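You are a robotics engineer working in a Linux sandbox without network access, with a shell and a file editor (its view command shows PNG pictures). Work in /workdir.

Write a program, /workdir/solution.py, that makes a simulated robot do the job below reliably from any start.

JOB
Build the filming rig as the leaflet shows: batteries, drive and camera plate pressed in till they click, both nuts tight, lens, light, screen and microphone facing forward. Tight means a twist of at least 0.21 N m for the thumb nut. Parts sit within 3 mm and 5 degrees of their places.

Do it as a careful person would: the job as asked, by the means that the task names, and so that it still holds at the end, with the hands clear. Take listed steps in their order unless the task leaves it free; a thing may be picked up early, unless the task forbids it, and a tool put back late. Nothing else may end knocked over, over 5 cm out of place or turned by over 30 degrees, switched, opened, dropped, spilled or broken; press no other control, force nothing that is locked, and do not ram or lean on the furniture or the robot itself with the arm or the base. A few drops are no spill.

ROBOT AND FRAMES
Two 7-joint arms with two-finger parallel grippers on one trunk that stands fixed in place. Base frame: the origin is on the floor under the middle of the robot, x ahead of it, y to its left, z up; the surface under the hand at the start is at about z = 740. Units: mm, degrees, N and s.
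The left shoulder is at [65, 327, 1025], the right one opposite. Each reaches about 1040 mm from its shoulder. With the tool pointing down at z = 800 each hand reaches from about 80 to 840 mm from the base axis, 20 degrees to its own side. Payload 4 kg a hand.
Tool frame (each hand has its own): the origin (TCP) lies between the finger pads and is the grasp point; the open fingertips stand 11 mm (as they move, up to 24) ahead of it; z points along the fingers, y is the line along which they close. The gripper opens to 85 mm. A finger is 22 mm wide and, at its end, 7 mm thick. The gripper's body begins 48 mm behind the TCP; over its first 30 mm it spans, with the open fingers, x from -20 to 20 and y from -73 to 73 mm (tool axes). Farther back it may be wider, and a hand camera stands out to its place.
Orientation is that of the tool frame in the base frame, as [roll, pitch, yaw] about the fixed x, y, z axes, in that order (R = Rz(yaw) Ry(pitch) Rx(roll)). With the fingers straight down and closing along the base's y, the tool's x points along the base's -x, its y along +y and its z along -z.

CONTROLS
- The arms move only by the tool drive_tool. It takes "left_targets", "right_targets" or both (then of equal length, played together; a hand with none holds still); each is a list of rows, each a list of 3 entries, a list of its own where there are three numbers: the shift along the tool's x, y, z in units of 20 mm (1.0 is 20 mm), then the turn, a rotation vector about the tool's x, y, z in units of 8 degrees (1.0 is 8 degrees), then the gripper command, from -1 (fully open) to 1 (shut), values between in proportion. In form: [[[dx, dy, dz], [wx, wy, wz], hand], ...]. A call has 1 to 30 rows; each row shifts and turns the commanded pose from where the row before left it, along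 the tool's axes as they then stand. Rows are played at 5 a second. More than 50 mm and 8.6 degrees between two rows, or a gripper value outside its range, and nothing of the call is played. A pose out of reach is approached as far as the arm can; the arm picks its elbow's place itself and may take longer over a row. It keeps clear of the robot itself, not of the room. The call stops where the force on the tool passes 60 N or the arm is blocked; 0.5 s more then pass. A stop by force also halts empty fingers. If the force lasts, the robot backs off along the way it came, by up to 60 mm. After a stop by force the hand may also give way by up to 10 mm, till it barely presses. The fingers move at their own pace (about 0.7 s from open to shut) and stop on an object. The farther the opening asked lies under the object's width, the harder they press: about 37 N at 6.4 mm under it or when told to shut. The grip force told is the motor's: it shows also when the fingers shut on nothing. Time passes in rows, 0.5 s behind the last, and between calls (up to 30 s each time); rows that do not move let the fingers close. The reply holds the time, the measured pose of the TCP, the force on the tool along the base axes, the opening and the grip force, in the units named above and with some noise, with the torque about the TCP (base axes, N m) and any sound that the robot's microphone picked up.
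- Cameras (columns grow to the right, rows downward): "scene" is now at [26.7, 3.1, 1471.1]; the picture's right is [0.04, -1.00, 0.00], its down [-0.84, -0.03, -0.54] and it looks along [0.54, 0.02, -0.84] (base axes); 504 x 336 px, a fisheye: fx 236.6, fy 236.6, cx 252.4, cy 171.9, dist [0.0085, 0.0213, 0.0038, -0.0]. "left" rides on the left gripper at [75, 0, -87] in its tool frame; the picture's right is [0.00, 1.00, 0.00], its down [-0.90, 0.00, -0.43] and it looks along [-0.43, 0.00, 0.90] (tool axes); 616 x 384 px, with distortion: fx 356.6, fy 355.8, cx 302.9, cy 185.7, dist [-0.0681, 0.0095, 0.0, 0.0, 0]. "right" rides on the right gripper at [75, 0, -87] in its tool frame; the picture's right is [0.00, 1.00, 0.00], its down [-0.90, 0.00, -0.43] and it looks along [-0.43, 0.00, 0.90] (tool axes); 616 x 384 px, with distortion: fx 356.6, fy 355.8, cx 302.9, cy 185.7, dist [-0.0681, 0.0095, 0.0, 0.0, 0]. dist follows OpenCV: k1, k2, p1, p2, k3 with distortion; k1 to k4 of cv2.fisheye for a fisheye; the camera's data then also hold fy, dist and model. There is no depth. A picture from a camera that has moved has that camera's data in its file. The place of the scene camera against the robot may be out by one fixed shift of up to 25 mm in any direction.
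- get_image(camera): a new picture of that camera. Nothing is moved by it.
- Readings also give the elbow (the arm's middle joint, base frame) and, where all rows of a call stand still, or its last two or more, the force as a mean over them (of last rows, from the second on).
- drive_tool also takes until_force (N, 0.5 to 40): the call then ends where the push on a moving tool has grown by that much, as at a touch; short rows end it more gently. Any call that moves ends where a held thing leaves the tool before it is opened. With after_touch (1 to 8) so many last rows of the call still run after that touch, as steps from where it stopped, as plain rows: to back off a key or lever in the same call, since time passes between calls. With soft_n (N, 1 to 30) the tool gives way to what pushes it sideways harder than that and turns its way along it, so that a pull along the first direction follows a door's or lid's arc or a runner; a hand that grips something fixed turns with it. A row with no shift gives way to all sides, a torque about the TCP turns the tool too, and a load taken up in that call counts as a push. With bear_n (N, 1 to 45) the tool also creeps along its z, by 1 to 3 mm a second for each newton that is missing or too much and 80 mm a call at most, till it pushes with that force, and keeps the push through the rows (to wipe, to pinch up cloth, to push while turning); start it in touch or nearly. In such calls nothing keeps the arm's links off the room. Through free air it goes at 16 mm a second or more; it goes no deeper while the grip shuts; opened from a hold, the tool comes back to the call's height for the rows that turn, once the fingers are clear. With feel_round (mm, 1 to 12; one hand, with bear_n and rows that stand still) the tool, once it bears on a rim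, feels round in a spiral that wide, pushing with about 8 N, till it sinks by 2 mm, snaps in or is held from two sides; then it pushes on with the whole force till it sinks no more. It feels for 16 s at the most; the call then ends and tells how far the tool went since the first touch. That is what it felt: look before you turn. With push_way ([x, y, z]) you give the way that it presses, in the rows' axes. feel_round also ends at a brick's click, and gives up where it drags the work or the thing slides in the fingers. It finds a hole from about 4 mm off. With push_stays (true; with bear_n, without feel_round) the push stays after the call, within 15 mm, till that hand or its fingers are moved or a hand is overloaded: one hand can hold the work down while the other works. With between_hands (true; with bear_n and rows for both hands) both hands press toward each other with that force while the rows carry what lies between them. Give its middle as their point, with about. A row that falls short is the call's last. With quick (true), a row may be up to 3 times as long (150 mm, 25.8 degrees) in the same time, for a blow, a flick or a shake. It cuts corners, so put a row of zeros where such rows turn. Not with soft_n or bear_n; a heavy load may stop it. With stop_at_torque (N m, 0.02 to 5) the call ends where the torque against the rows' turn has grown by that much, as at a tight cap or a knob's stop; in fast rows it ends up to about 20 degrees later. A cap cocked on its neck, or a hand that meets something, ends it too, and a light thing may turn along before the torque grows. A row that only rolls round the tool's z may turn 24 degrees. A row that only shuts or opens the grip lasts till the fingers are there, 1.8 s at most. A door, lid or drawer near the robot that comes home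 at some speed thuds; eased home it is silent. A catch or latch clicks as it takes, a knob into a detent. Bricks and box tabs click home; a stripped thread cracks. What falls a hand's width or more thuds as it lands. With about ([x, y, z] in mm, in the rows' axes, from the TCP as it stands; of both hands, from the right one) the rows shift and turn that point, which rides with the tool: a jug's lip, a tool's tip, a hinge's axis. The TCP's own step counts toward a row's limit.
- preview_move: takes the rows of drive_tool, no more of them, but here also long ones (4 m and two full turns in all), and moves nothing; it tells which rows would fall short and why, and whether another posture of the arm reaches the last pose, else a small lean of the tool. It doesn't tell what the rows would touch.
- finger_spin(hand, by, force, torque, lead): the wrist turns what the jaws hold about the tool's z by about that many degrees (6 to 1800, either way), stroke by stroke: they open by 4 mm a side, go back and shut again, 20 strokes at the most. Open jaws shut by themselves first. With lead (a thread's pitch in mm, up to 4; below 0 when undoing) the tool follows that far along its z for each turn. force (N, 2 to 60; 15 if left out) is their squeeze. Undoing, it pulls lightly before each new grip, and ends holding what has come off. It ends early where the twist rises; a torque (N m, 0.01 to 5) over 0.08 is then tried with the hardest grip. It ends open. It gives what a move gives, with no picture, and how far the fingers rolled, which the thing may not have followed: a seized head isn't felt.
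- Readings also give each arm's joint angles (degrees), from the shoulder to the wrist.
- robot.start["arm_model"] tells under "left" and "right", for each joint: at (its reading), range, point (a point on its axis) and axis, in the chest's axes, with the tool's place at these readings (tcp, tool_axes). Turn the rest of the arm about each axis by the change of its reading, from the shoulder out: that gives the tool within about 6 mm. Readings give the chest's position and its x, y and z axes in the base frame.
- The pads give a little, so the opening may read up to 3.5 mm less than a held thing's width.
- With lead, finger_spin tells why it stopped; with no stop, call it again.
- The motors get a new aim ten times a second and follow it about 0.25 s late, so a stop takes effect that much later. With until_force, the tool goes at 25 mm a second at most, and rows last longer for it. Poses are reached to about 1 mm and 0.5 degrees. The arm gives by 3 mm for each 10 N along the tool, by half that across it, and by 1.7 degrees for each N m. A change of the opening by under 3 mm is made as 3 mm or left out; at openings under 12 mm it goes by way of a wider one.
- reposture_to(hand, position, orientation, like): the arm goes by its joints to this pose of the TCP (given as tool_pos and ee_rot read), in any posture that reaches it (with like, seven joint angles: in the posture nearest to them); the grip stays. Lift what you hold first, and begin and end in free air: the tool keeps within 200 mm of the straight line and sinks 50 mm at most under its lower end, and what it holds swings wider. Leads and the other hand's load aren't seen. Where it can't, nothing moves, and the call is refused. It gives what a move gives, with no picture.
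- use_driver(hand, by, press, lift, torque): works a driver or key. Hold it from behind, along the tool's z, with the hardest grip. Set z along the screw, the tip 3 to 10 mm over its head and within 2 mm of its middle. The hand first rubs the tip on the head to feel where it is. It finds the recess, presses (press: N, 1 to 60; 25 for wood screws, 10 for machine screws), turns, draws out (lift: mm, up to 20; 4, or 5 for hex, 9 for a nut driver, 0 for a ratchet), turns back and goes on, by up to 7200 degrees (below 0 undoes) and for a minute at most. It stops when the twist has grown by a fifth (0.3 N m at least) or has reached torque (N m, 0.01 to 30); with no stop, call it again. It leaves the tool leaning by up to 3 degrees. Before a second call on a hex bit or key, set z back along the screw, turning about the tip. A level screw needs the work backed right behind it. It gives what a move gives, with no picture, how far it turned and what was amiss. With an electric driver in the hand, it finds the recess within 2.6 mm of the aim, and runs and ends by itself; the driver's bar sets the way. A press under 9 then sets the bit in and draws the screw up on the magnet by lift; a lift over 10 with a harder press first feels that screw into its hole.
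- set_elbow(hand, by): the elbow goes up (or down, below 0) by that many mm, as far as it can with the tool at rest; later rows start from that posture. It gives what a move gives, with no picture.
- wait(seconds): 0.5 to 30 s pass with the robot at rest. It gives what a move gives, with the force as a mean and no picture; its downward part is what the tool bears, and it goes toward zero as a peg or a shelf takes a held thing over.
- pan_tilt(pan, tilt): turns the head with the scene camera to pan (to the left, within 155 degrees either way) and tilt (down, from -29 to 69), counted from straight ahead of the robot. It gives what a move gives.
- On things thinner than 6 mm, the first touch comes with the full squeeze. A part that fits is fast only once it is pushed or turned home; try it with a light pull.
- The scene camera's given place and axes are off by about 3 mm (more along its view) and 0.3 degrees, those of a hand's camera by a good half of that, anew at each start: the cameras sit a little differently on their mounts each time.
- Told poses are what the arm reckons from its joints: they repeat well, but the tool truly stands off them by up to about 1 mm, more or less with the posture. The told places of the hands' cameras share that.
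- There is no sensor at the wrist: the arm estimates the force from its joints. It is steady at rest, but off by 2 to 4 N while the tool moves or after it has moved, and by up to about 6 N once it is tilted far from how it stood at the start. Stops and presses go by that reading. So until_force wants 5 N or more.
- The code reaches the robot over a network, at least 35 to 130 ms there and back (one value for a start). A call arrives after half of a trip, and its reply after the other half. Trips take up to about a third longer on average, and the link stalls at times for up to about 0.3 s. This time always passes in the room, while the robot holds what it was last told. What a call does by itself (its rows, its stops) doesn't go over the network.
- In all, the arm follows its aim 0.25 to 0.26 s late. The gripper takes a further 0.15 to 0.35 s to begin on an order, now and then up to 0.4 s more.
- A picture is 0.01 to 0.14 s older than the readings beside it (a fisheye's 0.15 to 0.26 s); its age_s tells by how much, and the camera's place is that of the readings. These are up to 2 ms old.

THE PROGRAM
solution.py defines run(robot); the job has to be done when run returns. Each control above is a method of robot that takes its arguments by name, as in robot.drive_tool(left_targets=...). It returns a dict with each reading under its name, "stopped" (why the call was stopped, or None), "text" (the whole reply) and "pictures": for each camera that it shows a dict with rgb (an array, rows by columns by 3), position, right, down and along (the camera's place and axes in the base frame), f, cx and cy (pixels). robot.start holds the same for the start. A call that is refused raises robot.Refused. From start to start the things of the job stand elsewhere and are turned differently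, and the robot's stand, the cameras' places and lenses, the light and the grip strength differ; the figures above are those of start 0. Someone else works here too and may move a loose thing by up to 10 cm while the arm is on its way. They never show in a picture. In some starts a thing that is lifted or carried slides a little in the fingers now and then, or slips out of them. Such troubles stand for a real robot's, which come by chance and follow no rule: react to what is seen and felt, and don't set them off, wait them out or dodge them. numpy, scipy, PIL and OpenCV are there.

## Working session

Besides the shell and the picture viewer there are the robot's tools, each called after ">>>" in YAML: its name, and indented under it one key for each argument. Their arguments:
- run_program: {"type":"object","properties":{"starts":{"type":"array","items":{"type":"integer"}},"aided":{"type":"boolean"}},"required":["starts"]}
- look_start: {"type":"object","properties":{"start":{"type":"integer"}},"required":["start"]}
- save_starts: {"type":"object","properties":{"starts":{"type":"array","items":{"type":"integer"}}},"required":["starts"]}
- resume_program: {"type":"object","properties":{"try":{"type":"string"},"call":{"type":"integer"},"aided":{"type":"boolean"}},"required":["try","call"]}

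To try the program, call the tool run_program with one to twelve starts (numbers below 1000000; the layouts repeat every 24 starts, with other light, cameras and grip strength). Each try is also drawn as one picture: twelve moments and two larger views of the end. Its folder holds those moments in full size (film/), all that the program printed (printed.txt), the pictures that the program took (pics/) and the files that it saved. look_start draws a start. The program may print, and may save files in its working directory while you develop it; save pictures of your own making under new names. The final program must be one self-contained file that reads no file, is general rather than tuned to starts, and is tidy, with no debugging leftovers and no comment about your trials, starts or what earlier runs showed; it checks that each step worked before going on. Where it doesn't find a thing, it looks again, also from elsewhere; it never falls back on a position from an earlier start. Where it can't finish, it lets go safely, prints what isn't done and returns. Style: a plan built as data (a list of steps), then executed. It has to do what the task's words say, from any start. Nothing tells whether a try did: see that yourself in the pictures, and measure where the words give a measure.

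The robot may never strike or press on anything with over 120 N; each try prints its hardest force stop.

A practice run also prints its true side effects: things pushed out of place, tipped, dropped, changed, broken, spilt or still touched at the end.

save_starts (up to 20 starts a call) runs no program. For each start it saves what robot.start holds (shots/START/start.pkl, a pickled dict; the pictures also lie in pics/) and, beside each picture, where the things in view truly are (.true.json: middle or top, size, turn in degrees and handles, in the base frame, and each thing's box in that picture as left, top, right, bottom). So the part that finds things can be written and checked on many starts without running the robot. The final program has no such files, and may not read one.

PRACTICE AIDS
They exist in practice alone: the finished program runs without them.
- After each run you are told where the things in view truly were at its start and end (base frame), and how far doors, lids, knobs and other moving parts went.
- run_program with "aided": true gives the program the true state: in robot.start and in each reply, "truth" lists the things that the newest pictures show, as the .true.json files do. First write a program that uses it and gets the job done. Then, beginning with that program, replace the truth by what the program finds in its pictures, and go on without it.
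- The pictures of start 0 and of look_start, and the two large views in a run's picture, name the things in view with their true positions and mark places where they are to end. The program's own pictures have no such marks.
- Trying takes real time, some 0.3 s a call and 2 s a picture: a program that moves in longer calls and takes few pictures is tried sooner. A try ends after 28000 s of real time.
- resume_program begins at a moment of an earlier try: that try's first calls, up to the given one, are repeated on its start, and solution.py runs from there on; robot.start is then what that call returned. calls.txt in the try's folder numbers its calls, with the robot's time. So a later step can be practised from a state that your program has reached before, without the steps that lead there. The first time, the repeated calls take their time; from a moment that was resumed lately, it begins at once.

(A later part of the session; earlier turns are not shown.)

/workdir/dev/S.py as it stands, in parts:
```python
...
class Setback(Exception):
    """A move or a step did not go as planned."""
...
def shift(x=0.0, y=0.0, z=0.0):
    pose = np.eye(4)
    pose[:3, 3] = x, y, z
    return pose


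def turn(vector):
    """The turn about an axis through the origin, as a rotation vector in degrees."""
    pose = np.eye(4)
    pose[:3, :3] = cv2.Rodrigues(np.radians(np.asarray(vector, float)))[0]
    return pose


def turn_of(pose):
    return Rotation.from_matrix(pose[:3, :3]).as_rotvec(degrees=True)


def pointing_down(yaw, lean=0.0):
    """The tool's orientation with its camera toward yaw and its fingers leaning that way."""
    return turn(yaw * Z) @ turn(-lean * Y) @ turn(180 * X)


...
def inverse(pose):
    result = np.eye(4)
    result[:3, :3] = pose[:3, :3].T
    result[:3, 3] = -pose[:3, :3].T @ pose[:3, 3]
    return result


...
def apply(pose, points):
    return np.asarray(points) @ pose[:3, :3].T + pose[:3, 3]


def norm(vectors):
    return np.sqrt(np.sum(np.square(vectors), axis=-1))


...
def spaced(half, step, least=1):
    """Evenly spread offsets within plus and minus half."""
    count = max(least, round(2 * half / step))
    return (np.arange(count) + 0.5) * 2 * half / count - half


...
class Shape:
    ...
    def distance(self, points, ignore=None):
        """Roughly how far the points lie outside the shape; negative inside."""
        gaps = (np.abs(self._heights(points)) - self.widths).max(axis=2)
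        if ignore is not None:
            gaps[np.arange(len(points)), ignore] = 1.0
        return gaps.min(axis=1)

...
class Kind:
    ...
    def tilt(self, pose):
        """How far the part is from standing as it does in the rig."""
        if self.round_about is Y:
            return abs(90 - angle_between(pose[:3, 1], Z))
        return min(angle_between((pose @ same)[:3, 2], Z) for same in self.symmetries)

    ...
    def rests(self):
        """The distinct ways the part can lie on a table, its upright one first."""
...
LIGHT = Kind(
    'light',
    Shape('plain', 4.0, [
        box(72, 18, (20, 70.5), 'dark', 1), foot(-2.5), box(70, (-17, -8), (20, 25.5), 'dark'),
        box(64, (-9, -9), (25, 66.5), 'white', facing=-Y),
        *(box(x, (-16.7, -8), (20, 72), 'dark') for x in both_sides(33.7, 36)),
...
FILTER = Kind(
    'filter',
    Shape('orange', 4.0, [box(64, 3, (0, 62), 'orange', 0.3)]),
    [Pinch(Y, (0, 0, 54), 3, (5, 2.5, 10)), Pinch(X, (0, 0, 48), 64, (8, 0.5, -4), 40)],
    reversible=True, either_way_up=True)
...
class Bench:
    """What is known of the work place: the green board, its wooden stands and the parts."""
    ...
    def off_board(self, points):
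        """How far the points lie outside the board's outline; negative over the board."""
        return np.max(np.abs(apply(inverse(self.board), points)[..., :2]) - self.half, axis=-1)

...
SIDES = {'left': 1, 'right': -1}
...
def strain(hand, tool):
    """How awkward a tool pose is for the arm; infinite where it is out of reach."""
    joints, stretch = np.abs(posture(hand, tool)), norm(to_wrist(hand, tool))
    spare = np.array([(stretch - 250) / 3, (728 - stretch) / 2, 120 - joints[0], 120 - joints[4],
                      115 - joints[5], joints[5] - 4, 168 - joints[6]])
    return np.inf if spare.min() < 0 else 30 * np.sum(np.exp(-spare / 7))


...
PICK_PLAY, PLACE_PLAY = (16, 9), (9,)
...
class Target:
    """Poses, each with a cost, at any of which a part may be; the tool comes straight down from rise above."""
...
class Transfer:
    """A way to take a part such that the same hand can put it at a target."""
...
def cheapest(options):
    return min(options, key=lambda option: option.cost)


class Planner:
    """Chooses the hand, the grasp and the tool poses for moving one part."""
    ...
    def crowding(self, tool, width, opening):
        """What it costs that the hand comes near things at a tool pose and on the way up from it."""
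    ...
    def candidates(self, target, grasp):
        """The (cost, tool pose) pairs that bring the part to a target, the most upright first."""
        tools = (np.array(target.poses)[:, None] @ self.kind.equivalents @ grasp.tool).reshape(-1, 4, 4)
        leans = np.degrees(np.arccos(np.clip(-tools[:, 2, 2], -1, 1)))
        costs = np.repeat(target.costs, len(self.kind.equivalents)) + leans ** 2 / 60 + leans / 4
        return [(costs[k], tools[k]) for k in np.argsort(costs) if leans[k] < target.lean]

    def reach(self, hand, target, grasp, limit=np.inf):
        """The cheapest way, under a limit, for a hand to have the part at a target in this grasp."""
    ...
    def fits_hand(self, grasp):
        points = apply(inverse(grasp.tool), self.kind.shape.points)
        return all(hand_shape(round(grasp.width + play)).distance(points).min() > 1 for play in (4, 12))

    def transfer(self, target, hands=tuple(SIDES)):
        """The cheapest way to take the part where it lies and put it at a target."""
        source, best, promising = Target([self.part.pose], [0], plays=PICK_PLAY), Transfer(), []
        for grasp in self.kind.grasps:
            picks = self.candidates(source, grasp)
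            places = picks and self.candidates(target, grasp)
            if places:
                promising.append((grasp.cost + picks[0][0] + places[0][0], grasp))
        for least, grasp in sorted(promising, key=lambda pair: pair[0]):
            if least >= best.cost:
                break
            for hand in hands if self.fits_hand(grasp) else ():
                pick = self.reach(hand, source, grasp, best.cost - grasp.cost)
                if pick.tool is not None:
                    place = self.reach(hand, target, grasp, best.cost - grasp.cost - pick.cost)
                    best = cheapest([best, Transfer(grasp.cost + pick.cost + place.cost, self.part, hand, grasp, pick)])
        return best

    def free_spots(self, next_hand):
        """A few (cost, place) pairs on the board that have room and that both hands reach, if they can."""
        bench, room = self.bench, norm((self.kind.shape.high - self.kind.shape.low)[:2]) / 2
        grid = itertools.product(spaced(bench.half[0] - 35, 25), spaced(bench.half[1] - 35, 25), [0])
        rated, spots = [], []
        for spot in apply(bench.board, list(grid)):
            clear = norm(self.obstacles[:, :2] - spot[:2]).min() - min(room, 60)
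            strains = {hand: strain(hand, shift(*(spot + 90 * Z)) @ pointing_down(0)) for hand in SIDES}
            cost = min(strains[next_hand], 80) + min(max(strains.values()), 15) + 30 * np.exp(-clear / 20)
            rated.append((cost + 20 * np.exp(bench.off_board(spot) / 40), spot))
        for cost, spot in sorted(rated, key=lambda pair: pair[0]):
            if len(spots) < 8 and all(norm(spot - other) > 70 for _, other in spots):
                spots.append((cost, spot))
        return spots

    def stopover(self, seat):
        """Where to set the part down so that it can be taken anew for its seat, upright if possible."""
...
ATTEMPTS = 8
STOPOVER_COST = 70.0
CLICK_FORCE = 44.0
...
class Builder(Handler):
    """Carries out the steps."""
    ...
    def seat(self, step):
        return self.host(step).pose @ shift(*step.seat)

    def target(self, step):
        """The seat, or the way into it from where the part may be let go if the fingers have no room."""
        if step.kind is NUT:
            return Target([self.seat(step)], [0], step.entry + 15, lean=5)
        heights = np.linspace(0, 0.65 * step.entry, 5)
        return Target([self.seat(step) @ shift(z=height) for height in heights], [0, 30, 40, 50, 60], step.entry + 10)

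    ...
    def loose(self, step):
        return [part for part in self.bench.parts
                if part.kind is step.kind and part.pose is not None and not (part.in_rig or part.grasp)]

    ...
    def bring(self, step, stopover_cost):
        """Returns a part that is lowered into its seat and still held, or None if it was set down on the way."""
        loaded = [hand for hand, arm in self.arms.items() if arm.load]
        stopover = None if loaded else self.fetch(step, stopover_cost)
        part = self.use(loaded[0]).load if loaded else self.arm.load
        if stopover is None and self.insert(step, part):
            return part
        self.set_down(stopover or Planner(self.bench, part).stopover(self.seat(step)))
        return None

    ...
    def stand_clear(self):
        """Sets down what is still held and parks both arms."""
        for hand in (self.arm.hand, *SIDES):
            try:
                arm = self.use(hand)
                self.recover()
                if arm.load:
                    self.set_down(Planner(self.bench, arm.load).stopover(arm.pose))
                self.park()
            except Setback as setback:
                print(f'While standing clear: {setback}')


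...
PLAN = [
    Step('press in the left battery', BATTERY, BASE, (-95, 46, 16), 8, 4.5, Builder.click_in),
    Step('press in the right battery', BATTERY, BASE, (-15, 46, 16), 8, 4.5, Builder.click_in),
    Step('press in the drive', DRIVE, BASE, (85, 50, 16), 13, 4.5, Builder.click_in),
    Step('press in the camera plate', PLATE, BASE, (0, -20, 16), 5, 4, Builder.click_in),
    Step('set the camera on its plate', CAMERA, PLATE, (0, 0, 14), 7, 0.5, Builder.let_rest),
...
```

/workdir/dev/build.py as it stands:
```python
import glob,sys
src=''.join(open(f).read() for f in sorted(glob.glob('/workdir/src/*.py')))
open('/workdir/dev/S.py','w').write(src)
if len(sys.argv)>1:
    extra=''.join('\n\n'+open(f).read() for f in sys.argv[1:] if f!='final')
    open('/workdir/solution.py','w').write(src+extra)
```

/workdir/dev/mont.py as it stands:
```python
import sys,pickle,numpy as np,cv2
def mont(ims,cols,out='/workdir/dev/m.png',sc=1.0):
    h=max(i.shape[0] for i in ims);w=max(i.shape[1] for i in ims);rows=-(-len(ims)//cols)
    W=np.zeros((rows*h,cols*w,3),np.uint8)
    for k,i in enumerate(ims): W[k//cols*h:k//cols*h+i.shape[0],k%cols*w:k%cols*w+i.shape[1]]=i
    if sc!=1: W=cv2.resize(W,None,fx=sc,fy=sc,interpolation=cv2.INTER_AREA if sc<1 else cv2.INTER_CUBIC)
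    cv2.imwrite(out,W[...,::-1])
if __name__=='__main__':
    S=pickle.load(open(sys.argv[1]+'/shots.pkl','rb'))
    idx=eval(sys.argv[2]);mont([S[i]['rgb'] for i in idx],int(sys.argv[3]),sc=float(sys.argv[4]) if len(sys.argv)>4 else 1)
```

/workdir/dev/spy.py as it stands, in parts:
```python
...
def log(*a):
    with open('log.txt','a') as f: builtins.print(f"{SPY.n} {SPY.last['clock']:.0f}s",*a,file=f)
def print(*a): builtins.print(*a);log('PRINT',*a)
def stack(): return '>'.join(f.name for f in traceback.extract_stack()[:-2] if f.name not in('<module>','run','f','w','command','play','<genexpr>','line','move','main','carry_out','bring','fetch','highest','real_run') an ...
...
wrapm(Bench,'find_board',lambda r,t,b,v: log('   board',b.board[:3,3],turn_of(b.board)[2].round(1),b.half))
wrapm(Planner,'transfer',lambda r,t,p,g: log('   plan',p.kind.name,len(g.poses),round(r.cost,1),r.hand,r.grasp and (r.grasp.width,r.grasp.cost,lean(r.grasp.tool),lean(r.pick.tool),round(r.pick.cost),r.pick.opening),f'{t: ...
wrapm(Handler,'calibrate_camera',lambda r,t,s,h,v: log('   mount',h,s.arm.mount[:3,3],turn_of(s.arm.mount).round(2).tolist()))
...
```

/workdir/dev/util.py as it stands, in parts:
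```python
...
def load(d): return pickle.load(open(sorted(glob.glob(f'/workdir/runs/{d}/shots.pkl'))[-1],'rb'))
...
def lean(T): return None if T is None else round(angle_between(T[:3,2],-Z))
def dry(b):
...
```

View /workdir/dev/m.png

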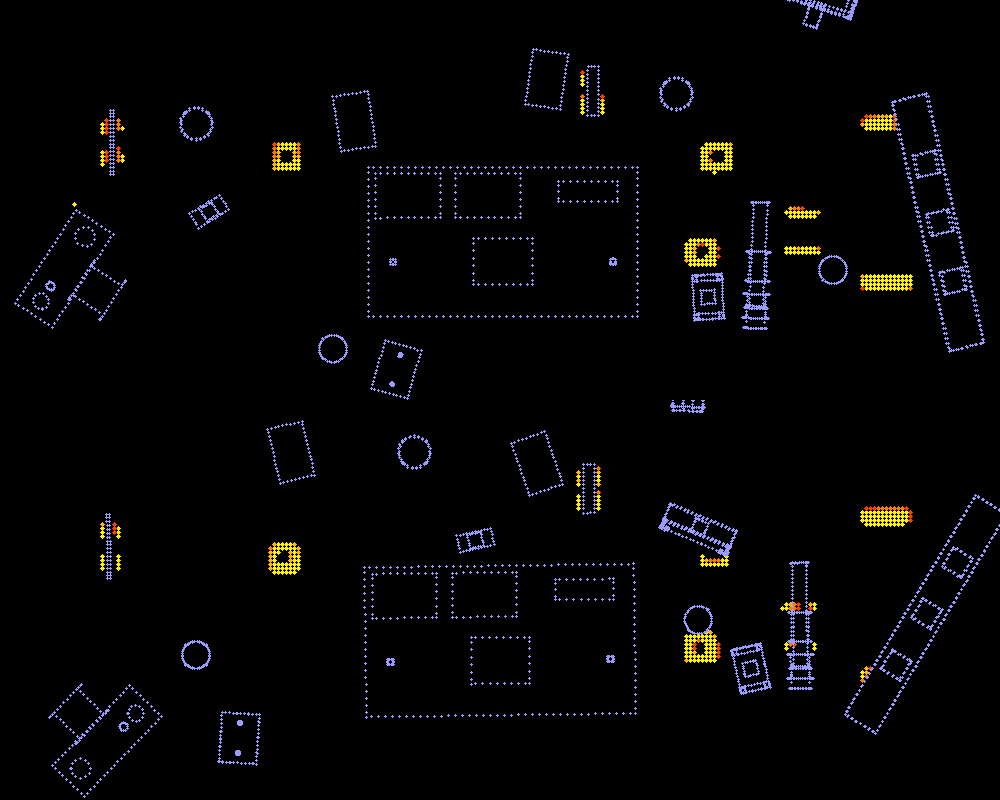

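```bash
cd /workdir && ls runs/009_start31 runs/009_start31/film shots/7/pics
```

```text
runs/009_start31:
calls.txt
end.pkl
film
film.png
log.txt
pics
printed.txt
shots.pk
solution.py
text.txt

runs/009_start31/film:
00_0s.png
01_16s.png
02_25s.png
03_36s.png
04_51s.png
05_64s.png
06_81s.png
07_97s.png
08_119s.png
09_134s.png
10_166s.png
11_173s.png

shots/7/pics:
000_left.json
000_left.png
000_left.true.json
000_right.json
000_right.png
000_right.true.json
000_scene.json
000_scene.png
000_scene.true.json
```

```bash
cd /workdir/dev && export OMP_NUM_THREADS=1 && cat >> util.py <<'E'
def loadb(k):
    P,bo,h,st=pickle.load(open(f'/tmp/b{k}.pkl','rb'));b=Bench(bo,h);b.stands=st
    for p,q in zip(b.parts,P): p.pose=p.first_pose=q
    return b
E
cat > t.py <<'E'
from util import *
for k in (31,34):
    print(k);dry(loadb(k))
E
time python3 t.py
```

```text
31
   light r cost 419 w 72 g 31 pick 19 125 place 15 194 ('STOP', array([371., 229., 757.]), 90) 0s
   light r cost 491 w 72 g 23 pick 0 1 place 0 187 ('STOP', array([425., 260., 757.]), 90) 0s
   light r cost 701 w 72 g 23 pick 0 1 place 0 187 ('STOP', array([425., 260., 757.]), 90) 1s
   light r cost 911 w 72 g 23 pick 0 1 place 0 187 ('STOP', array([425., 260., 757.]), 90) 1sTraceback (most recent call last):
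  File "/workdir/dev/S.py", line 1467, in <genexpr>
    best, stopover = cheapest(planner.transfer(self.target(step)) for planner in planners), None
                                               ~~~~~~~~~~~^^^^^^
  File "/workdir/dev/S.py", line 1425, in target
    return Target([self.seat(step) @ shift(z=height) for height in heights], [0, 30, 40, 50, 60], step.entry + 10)
                   ~~~~~~~~~^^^^^^
  File "/workdir/dev/S.py", line 1418, in seat
    return self.host(step).pose @ shift(*step.seat)
           ~~~~~~~~~^^^^^^
  File "/workdir/dev/S.py", line 1415, in host
    return next(part for part in self.bench.rig if part.kind is step.host)
StopIteration

The above exception was the direct cause of the following exception:

Traceback (most recent call last):
  File "/workdir/dev/t.py", line 3, in <module>
    print(k);dry(loadb(k))
             ~~~^^^^^^^^^^
  File "/workdir/dev/util.py", line 51, in dry
    try: so=B.fetch(st,STOPOVER_COST*(1+3*k))
            ~~~~~~~^^^^^^^^^^^^^^^^^^^^^^^^^^
  File "/workdir/dev/S.py", line 1467, in fetch
    best, stopover = cheapest(planner.transfer(self.target(step)) for planner in planners), None
                     ~~~~~~~~^^^^^^^^^^^^^^^^^^^^^^^^^^^^^^^^^^^^^^^^^^^^^^^^^^^^^^^^^^^^^
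  File "/workdir/dev/S.py", line 1107, in cheapest
    return min(options, key=lambda option: option.cost)
RuntimeError: generator raised StopIteration

real	0m7.556s
user	0m7.236s
sys	0m0.227s
```

View /workdir/runs/009_start31/film/11_173s.png

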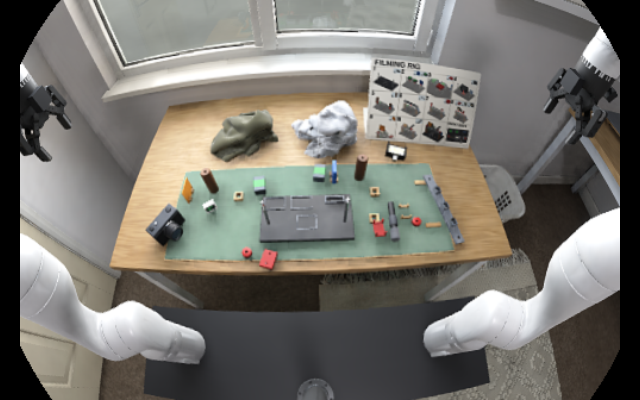

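```bash
cd /workdir/dev && export OMP_NUM_THREADS=1 && cat > t.py <<'E'
from util import *
b=loadb(31);B=Builder.__new__(Builder);B.bench=b
for st in PLAN[:10]:
    p=B.loose(st)[0];p.pose=B.seat(st);p.in_rig=True
st=PLAN[10];p=B.loose(st)[0]
print([turn_of(r).round() for r in LIGHT.rests])
pl=Planner(b,p);so=pl.stopover(B.seat(st));t=pl.transfer(so);r=pl.reach(t.hand,so,t.grasp);p.pose=r.tool@inverse(t.grasp.tool);print(p.pose)
pl=Planner(b,p);src=Target([p.pose],[0],plays=PICK_PLAY)
for g in LIGHT.grasps:
    c=pl.candidates(src,g)
    if c and g.width==72:
        print(lean(g.tool),g.cost,lean(c[0][1]),pl.fits_hand(g),[(round(min(999,strain(h,c[0][1]))),round(min(999,pl.reach(h,src,g).cost)),round(min(999,pl.reach(h,B.target(st),g).cost))) for h in SIDES],pl.crowding(c[0][1],72,81))
E
time python3 t.py
```

```text
[array([0., 0., 0.]), array([90.,  0.,  0.]), array([-90.,  -0.,  -0.]), array([-175.,   -0.,   -0.]), array([ 0., 90.,  0.]), array([ -0., -90.,  -0.]), array([70.,  0.,  0.])]
[[ -0.     0.     1.   370.83]
 [ -1.    -0.    -0.   229.04]
 [  0.    -1.     0.   756.71]
 [  0.     0.     0.     1.  ]]
150 15 60 False [(999, 999, 999), (0, 999, 999)] inf
150 23 60 True [(999, 999, 999), (0, 999, 999)] inf
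150 31 60 True [(999, 999, 999), (0, 999, 999)] inf
135 15 45 True [(999, 999, 999), (0, 999, 999)] inf
135 23 45 True [(999, 999, 999), (0, 999, 999)] inf
135 31 45 True [(999, 999, 999), (0, 48, 999)] 2.782762411353565
120 15 30 True [(999, 999, 999), (0, 999, 999)] inf
120 23 30 True [(999, 999, 999), (0, 999, 999)] inf
120 31 30 True [(999, 999, 999), (0, 23, 999)] 0.7341877048207666
105 15 15 True [(999, 999, 999), (0, 999, 999)] inf
105 23 15 True [(45, 58, 999), (0, 13, 999)] 5.147707379090397
105 31 15 True [(33, 41, 999), (0, 8, 999)] 0.3676873492748549
90 15 0 True [(20, 999, 999), (0, 999, 999)] inf
90 23 0 True [(20, 21, 999), (1, 1, 999)] 0.6963527310355779
90 31 0 True [(20, 20, 999), (1, 1, 999)] 0.3316638057779003
75 15 15 True [(999, 999, 999), (12, 999, 999)] inf
75 23 15 True [(999, 999, 999), (13, 36, 999)] 12.128344199551034
75 31 15 True [(999, 999, 999), (14, 30, 999)] 4.175468777412043
60 15 30 True [(999, 999, 999), (999, 999, 999)] inf
60 23 30 True [(999, 999, 999), (999, 999, 999)] inf
60 31 30 True [(999, 999, 999), (999, 999, 999)] inf
45 15 45 True [(999, 999, 47), (999, 999, 45)] inf
45 23 45 True [(999, 999, 47), (999, 999, 45)] inf
45 31 45 True [(999, 999, 47), (999, 999, 45)] inf
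30 15 60 True [(999, 999, 24), (999, 999, 23)] inf
30 23 60 True [(999, 999, 23), (999, 999, 23)] inf
30 31 60 True [(999, 999, 23), (999, 999, 23)] inf
30 15 60 True [(9, 999, 24), (999, 999, 23)] inf
30 23 60 True [(12, 999, 23), (999, 999, 23)] inf
30 31 60 True [(14, 999, 23), (999, 999, 23)] inf
45 15 45 True [(1, 999, 48), (999, 999, 45)] inf
45 23 45 True [(1, 999, 47), (999, 999, 45)] inf
45 31 45 True [(1, 999, 47), (999, 999, 45)] inf
60 15 30 True [(0, 999, 999), (999, 999, 999)] inf
60 23 30 True [(0, 999, 999), (999, 999, 999)] inf
60 31 30 True [(0, 999, 999), (999, 999, 999)] inf
75 15 15 True [(0, 999, 999), (12, 999, 999)] inf
75 23 15 True [(0, 20, 999), (13, 36, 999)] 12.1283441995512
75 31 15 True [(0, 13, 999), (14, 30, 999)] 4.175468777412089
90 15 0 True [(2, 999, 999), (0, 999, 999)] inf
90 23 0 True [(2, 3, 999), (0, 1, 999)] 0.6963527310355779
90 31 0 True [(2, 2, 999), (0, 1, 999)] 0.3316638057779003
105 15 15 True [(999, 999, 999), (0, 999, 999)] inf
105 23 15 True [(45, 58, 999), (0, 13, 999)] 5.147707379090397
105 31 15 True [(33, 41, 999), (0, 8, 999)] 0.3676873492748549
120 15 30 True [(999, 999, 999), (0, 999, 999)] inf
120 23 30 True [(999, 999, 999), (0, 999, 999)] inf
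120 31 30 True [(999, 999, 999), (0, 23, 999)] 0.7341877048207205
135 15 45 True [(999, 999, 999), (0, 999, 999)] inf
135 23 45 True [(999, 999, 999), (0, 999, 999)] inf
135 31 45 True [(999, 999, 999), (0, 48, 999)] 2.782762411353565
150 15 60 False [(999, 999, 999), (1, 999, 999)] inf
150 23 60 True [(999, 999, 999), (1, 999, 999)] inf
150 31 60 True [(999, 999, 999), (1, 999, 999)] inf
real	0m1.034s
user	0m0.962s
sys	0m0.056s
```

```bash
cd /workdir && export OMP_NUM_THREADS=1 && cat > dev/ed.py <<'E'
def rep(f,a,b,n=1):
    import glob
    p=glob.glob(f'/workdir/src/{f}_*.py')[0] if len(f)==1 else f
    s=open(p).read()
    assert s.count(a)>=1,('missing',f,a[:70])
    assert n==0 or s.count(a)==n,('count',s.count(a),f,a[:70])
    open(p,'w').write(s.replace(a,b))
def between(f,a,z,b):
    "replace from the start of a up to (not including) z; z=None: to the end"
    import glob
    p=glob.glob(f'/workdir/src/{f}_*.py')[0] if len(f)==1 else f
    s=open(p).read();assert s.count(a)==1,(s.count(a),a);i=s.index(a);j=len(s) if z is None else s.index(z,i+1)
    open(p,'w').write(s[:i]+b+s[j:])
E
cd dev && python3 - <<'E'
from ed import *
rep('g','''    def transfer(self, target, hands=tuple(SIDES)):
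        """The cheapest way to take the part where it lies and put it at a target."""
        source, best, promising = Target([self.part.pose], [0], plays=PICK_PLAY), Transfer(), []''','''    def transfer(self, start, target):
        """The cheapest way to take the part at one pose and put it at a target."""
        source, best, promising = Target([start], [0], plays=PICK_PLAY), Transfer(), []''')
rep('g','for hand in hands if','for hand in SIDES if')
between('g','    def free_spots',None,'''    def free_spots(self):
        """A few (cost, place) pairs on the board that have room and that both hands reach, if they can."""
        bench, room = self.bench, norm((self.kind.shape.high - self.kind.shape.low)[:2]) / 2
        grid = itertools.product(spaced(bench.half[0] - 35, 25), spaced(bench.half[1] - 35, 25), [0])
        rated, spots = [], []
        for spot in apply(bench.board, list(grid)):
            clear = min(norm(self.obstacles[:, :2] - spot[:2]).min(), 15 - bench.off_board(spot)) - min(room, 60)
            easier, harder = sorted(strain(hand, shift(*(spot + 90 * Z)) @ pointing_down(0)) for hand in SIDES)
            rated.append((min(easier, 80) + min(harder, 10) + 30 * np.exp(-clear / 20), spot))
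        for cost, spot in sorted(rated, key=lambda pair: pair[0]):
            if len(spots) < 8 and all(norm(spot - other) > 70 for _, other in spots):
                spots.append((cost, spot))
        return spots

    def has_room(self, pose):
        shape = self.kind.shape
        near = self.obstacles[norm(self.obstacles - apply(pose, shape.middle)) < shape.radius + 70]
        gap = min(shape.distance(apply(inverse(pose), near - height * Z)).min(initial=9) for height in (0, 20, 40, 60))
        return gap > 6 and self.bench.off_board(apply(pose, shape.corners)).max() < 0

    def stopover(self, seat=None):
        """Where to set the part down, each pose with what it would cost to take it from there to a seat."""
        kind, poses, costs = self.kind, [], []
        if kind is FILTER:
            return Target([self.part.first_pose], [0])
        for (cost, spot), rest, yaw in itertools.product(self.free_spots(), kind.rests, range(0, 360, 45)):
            lying = turn(yaw * Z) @ rest @ shift(*-kind.shape.middle)
            pose = shift(*(spot - apply(lying, kind.shape.corners)[:, 2].min() * Z)) @ lying
            as_now = np.max((rest @ kind.equivalents)[:, 2, :3] @ self.part.pose[2, :3]) > 0.97
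            if self.has_room(pose):
                onward = self.transfer(pose, seat).cost if seat and (as_now or rest is kind.rests[0]) else np.inf
                poses.append(pose)
                costs.append(cost + min(onward, 200 + 2 * kind.tilt(pose)))
        if not poses:
            raise Setback(f'there is no room to set the {kind.name} down')
        return Target(poses, costs)
''')
rep('i','STOPOVER_COST = 70.0','STOPOVER_COST = 50.0')
rep('i','''        best, stopover = cheapest(planner.transfer(self.target(step)) for planner in planners), None
        for planner in planners if best.cost > stopover_cost else ():
            place = planner.stopover(self.seat(step))
            transfer = planner.transfer(place)''','''        seat = self.target(step)
        best, stopover = cheapest(planner.transfer(planner.part.pose, seat) for planner in planners), None
        for planner in planners if best.cost > stopover_cost + 20 else ():
            place = planner.stopover(seat)
            transfer = planner.transfer(planner.part.pose, place)''')
rep('i','.stopover(self.seat(step)))\n        return None','.stopover(self.target(step)))\n        return None')
rep('i','.stopover(arm.pose))','.stopover())')
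rep('/workdir/dev/spy.py',"lambda r,t,p,g: log('   plan'","lambda r,t,p,s0,g: 'stopover' in stack() or log('   plan'")
E
python3 build.py; cat > t.py <<'E'
from util import *
for k in (31,34):
    print(k);dry(loadb(k))
E
time python3 t.py
```

```text
31
   light r cost 354 w 72 g 31 pick 19 125 place 15 148 ('STOP', array([ 574., -241.,  757.]), 90) 6s
   light r cost 124 w 72 g 31 pick 45 48 place 45 45 0 0s
34
   wooden grip l cost 219 w 33 g 16.0 pick 30 114 place 60 88 0 54s
real	1m18.581s
user	1m18.164s
sys	0m0.312s
```

```bash
cd /workdir && python3 dev/build.py dev/spy.py
```

```text
(no output)
```

>>> run_program:
  starts: [24,26,31,34]
  aided: true

```text
start 24: the program ran to its end; ended at 1734 s after 814 calls; force stops 0; side effects: none; picture: runs/010_start24/film.png
truly, at the start (base frame, mm): rig base middle [438.0, 33.0, 814.0], turned -89.0 degrees; wooden grip middle [526.0, 336.0, 798.0], turned -68.0 degrees; wooden grip middle [558.0, -233.0, 798.0], turned 106.0 degrees; video camera middle [377.0, 397.0, 784.0], turned -45.0 degrees; top bar middle [460.0, -384.0, 764.0], turned 173.0 degrees; video light middle [575.0, -162.0, 784.0], turned -173.0 degrees; warm filter middle [531.0, 425.0, 779.0], turned 1.0 degrees; sound receiver middle [582.0, 228.0, 776.0], turned 151.0 degrees; microphone cradle middle [317.0, -97.0, 770.0], turned -83.0 degrees; microphone middle [454.0, -267.0, 766.0], turned -89.0 degrees; rig battery middle [634.0, 165.0, 761.0], turned 39.0 degrees; thumb nut middle [337.0, 267.0, 755.0], turned -31.0 degrees; rig battery middle [622.0, 74.0, 761.0], turned -152.0 degrees; thumb nut middle [475.0, -308.0, 755.0], turned -86.0 degrees; video drive middle [590.0, -54.0, 778.0], turned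 1.0 degrees; camera plate middle [317.0, 185.0, 758.0], turned -161.0 degrees
truly, at the end (base frame, mm): rig base middle [438.0, 33.0, 814.0], turned -89.0 degrees; wooden grip middle [417.0, 143.0, 814.0], turned -13.0 degrees; wooden grip middle [420.0, -78.0, 814.0], turned 16.0 degrees; video camera middle [400.0, 31.0, 814.0], turned -88.0 degrees; top bar middle [418.0, 33.0, 874.0], turned -89.0 degrees; video light middle [416.0, 93.0, 908.0], turned -89.0 degrees; warm filter middle [531.0, 425.0, 779.0], turned 1.0 degrees; sound receiver middle [577.0, 21.0, 766.0], turned 178.0 degrees; microphone cradle middle [317.0, -97.0, 770.0], turned -83.0 degrees; microphone middle [454.0, -267.0, 766.0], turned -89.0 degrees; rig battery middle [484.0, 49.0, 777.0], turned 91.0 degrees; thumb nut middle [416.0, 142.0, 879.0], turned -30.0 degrees; rig battery middle [483.0, 129.0, 777.0], turned -89.0 degrees; thumb nut middle [420.0, -77.0, 879.0], turned -100.0 degrees; video drive middle [490.0, -51.0, 794.0], turned 91.0 degrees
set the camera on its plate: the right arm fell short
stand the receiver in its shoe: reposture_to was refused: it found no way there; nothing moved
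stand the receiver in its shoe: the receiver is not where it was
stand the receiver in its shoe: the receiver is not where it was
stand the receiver in its shoe: reposture_to was refused: it found no way there; nothing moved
stand the receiver in its shoe: reposture_to was refused: it found no way there; nothing moved
Not done: stand the receiver in its shoe; stand the cradle in its shoe; slide the filter into the light; lay the microphone in its cradle

start 26: the program ran to its end; ended at 1036 s after 532 calls; force stops 0; side effects: none; picture: runs/010_start26/film.png
truly, at the start (base frame, mm): rig base middle [585.0, -140.0, 814.0], turned -90.0 degrees; wooden grip middle [631.0, 180.0, 798.0], turned 155.0 degrees; wooden grip middle [694.0, -467.0, 798.0], turned -77.0 degrees; video camera middle [508.0, 270.0, 784.0], turned -8.0 degrees; top bar middle [563.0, -586.0, 758.0], turned -16.0 degrees; video light middle [759.0, -358.0, 784.0], turned -159.0 degrees; warm filter middle [685.0, 250.0, 779.0], turned 0.0 degrees; sound receiver middle [678.0, 46.0, 776.0], turned 8.0 degrees; microphone cradle middle [530.0, -317.0, 770.0], turned -18.0 degrees; microphone middle [514.0, -434.0, 761.0], turned -52.0 degrees; rig battery middle [710.0, -12.0, 761.0], turned -7.0 degrees; thumb nut middle [448.0, 145.0, 753.0], turned -87.0 degrees; rig battery middle [760.0, -162.0, 761.0], turned 21.0 degrees; thumb nut middle [476.0, -266.0, 755.0], turned 168.0 degrees; video drive middle [735.0, -230.0, 778.0], turned 0.0 degrees; camera plate middle [608.0, 103.0, 758.0], turned -19.0 degrees
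truly, at the end (base frame, mm): rig base middle [586.0, -139.0, 814.0], turned -90.0 degrees; wooden grip middle [631.0, 180.0, 798.0], turned 155.0 degrees; wooden grip middle [694.0, -467.0, 798.0], turned -77.0 degrees; video camera middle [509.0, 271.0, 784.0], turned -9.0 degrees; top bar middle [563.0, -586.0, 758.0], turned -16.0 degrees; video light middle [759.0, -358.0, 784.0], turned -159.0 degrees; warm filter middle [685.0, 250.0, 779.0], turned 0.0 degrees; sound receiver middle [678.0, 46.0, 776.0], turned 8.0 degrees; microphone cradle middle [530.0, -317.0, 770.0], turned -18.0 degrees; microphone middle [514.0, -434.0, 761.0], turned -52.0 degrees; rig battery middle [632.0, -44.0, 777.0], turned 90.0 degrees; thumb nut middle [448.0, 145.0, 753.0], turned -87.0 degrees; rig battery middle [632.0, -124.0, 777.0], turned -90.0 degrees; thumb nut middle [476.0, -266.0, 755.0], turned 168.0 degrees; video drive middle [636.0, -224.0, 794.0], turned -90.0 degrees; camera plate middle [566.0, -139.0, 775.0], turned 90.0 degrees
set the camera on its plate: the left arm fell short
set the camera on its plate: the camera did not come up in the fingers
set the camera on its plate: the camera did not come up in the fingers
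set the camera on its plate: the camera is not where it was
set the camera on its plate: the camera is not where it was
set the camera on its plate: the camera is not where it was
set the camera on its plate: no camera is in sight
set the camera on its plate: the camera is not where it was
Not done: set the camera on its plate; slide the left grip on; slide the right grip on; lay the top bar on; tighten the left thumb nut; tighten the right thumb nut; stand the light in its shoe; stand the receiver in its shoe; stand the cradle in its shoe; slide the filter into the light; lay the microphone in its cradle

start 31: the program ran to its end; ended at 2044 s after 999 calls; force stops 0; side effects: none; picture: runs/010_start31/film.png
truly, at the start (base frame, mm): rig base middle [435.0, 10.0, 814.0], turned -90.0 degrees; wooden grip middle [553.0, 316.0, 798.0], turned 140.0 degrees; wooden grip middle [583.0, -163.0, 798.0], turned -120.0 degrees; video camera middle [398.0, 433.0, 784.0], turned -33.0 degrees; top bar middle [454.0, -427.0, 760.0], turned 13.0 degrees; video light middle [684.0, -308.0, 753.0], turned -109.0 degrees; warm filter middle [535.0, 400.0, 779.0], turned 0.0 degrees; sound receiver middle [465.0, 303.0, 776.0], turned -59.0 degrees; microphone cradle middle [380.0, -195.0, 770.0], turned 93.0 degrees; microphone middle [411.0, -245.0, 761.0], turned -93.0 degrees; rig battery middle [555.0, 158.0, 761.0], turned -172.0 degrees; thumb nut middle [328.0, 180.0, 755.0], turned 87.0 degrees; rig battery middle [597.0, -34.0, 761.0], turned 172.0 degrees; thumb nut middle [407.0, -320.0, 755.0], turned -170.0 degrees; video drive middle [585.0, -80.0, 778.0], turned 0.0 degrees; camera plate middle [307.0, 117.0, 758.0], turned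 164.0 degrees
truly, at the end (base frame, mm): rig base middle [435.0, 10.0, 814.0], turned -90.0 degrees; wooden grip middle [416.0, 120.0, 814.0], turned 68.0 degrees; wooden grip middle [415.0, -99.0, 814.0], turned -136.0 degrees; video camera middle [397.0, 10.0, 814.0], turned -90.0 degrees; top bar middle [415.0, 10.0, 874.0], turned 90.0 degrees; video light middle [414.0, 70.0, 908.0], turned -90.0 degrees; warm filter middle [535.0, 400.0, 779.0], turned 0.0 degrees; sound receiver middle [415.0, 10.0, 900.0], turned -90.0 degrees; microphone cradle middle [415.0, -50.0, 894.0], turned 90.0 degrees; microphone middle [411.0, -245.0, 761.0], turned -93.0 degrees; rig battery middle [481.0, 105.0, 777.0], turned -90.0 degrees; thumb nut middle [415.0, 120.0, 879.0], turned 44.0 degrees; rig battery middle [481.0, 25.0, 777.0], turned 90.0 degrees; thumb nut middle [415.0, -100.0, 879.0], turned 173.0 degrees; video drive middle [485.0, -75.0, 794.0], turned -90.0 degrees
press in the camera plate: the right arm fell short
set the camera on its plate: the right arm fell short
slide the filter into the light: the filter is not where it was
slide the filter into the light: the filter is not where it was
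slide the filter into the light: the filter is not where it was
slide the filter into the light: the filter is not where it was
slide the filter into the light: the filter is not where it was
slide the filter into the light: the filter is not where it was
slide the filter into the light: the filter is not where it was
slide the filter into the light: the filter is not where it was
Not done: slide the filter into the light; lay the microphone in its cradle

start 34: the program ran to its end; ended at 1396 s after 637 calls; force stops 0; side effects: none; picture: runs/010_start34/film.png
truly, at the start (base frame, mm): rig base middle [384.0, -52.0, 814.0], turned -89.0 degrees; wooden grip middle [571.0, 34.0, 798.0], turned -155.0 degrees; wooden grip middle [663.0, -241.0, 757.0], turned 87.0 degrees; video camera middle [296.0, 354.0, 784.0], turned 136.0 degrees; top bar middle [411.0, -478.0, 762.0], turned -31.0 degrees; video light middle [494.0, -249.0, 784.0], turned -113.0 degrees; warm filter middle [479.0, 340.0, 779.0], turned 1.0 degrees; sound receiver middle [483.0, -27.0, 776.0], turned -78.0 degrees; microphone cradle middle [356.0, -302.0, 770.0], turned 102.0 degrees; microphone middle [398.0, -351.0, 766.0], turned -89.0 degrees; rig battery middle [572.0, 157.0, 761.0], turned 13.0 degrees; thumb nut middle [370.0, 252.0, 755.0], turned 90.0 degrees; rig battery middle [559.0, -88.0, 761.0], turned -161.0 degrees; thumb nut middle [404.0, -248.0, 755.0], turned -19.0 degrees; video drive middle [535.0, -140.0, 778.0], turned 1.0 degrees; camera plate middle [286.0, 209.0, 758.0], turned -4.0 degrees
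truly, at the end (base frame, mm): rig base middle [384.0, -52.0, 814.0], turned -89.0 degrees; wooden grip middle [363.0, 58.0, 814.0], turned 46.0 degrees; wooden grip middle [347.0, 159.0, 798.0], turned -165.0 degrees; video camera middle [346.0, -52.0, 814.0], turned -90.0 degrees; top bar middle [411.0, -478.0, 762.0], turned -31.0 degrees; video light middle [494.0, -249.0, 784.0], turned -113.0 degrees; warm filter middle [479.0, 340.0, 779.0], turned 1.0 degrees; sound receiver middle [483.0, -27.0, 776.0], turned -78.0 degrees; microphone cradle middle [356.0, -302.0, 770.0], turned 102.0 degrees; microphone middle [398.0, -351.0, 766.0], turned -89.0 degrees; rig battery middle [428.0, 44.0, 777.0], turned 91.0 degrees; thumb nut middle [370.0, 252.0, 755.0], turned 90.0 degrees; rig battery middle [429.0, -36.0, 777.0], turned 91.0 degrees; thumb nut middle [404.0, -248.0, 755.0], turned -19.0 degrees; video drive middle [435.0, -136.0, 794.0], turned 91.0 degrees
press in the camera plate: the left arm fell short
slide the right grip on: the rig is not where it was
slide the right grip on: the rig is not where it was
slide the right grip on: the rig is not where it was
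slide the right grip on: the rig is not where it was
slide the right grip on: the rig is not where it was
slide the right grip on: the rig is not where it was
slide the right grip on: the rig is not where it was
slide the right grip on: the rig is not where it was
Not done: slide the right grip on; lay the top bar on; tighten the left thumb nut; tighten the right thumb nut; stand the light in its shoe; stand the receiver in its shoe; stand the cradle in its shoe; slide the filter into the light; lay the microphone in its cradle
```

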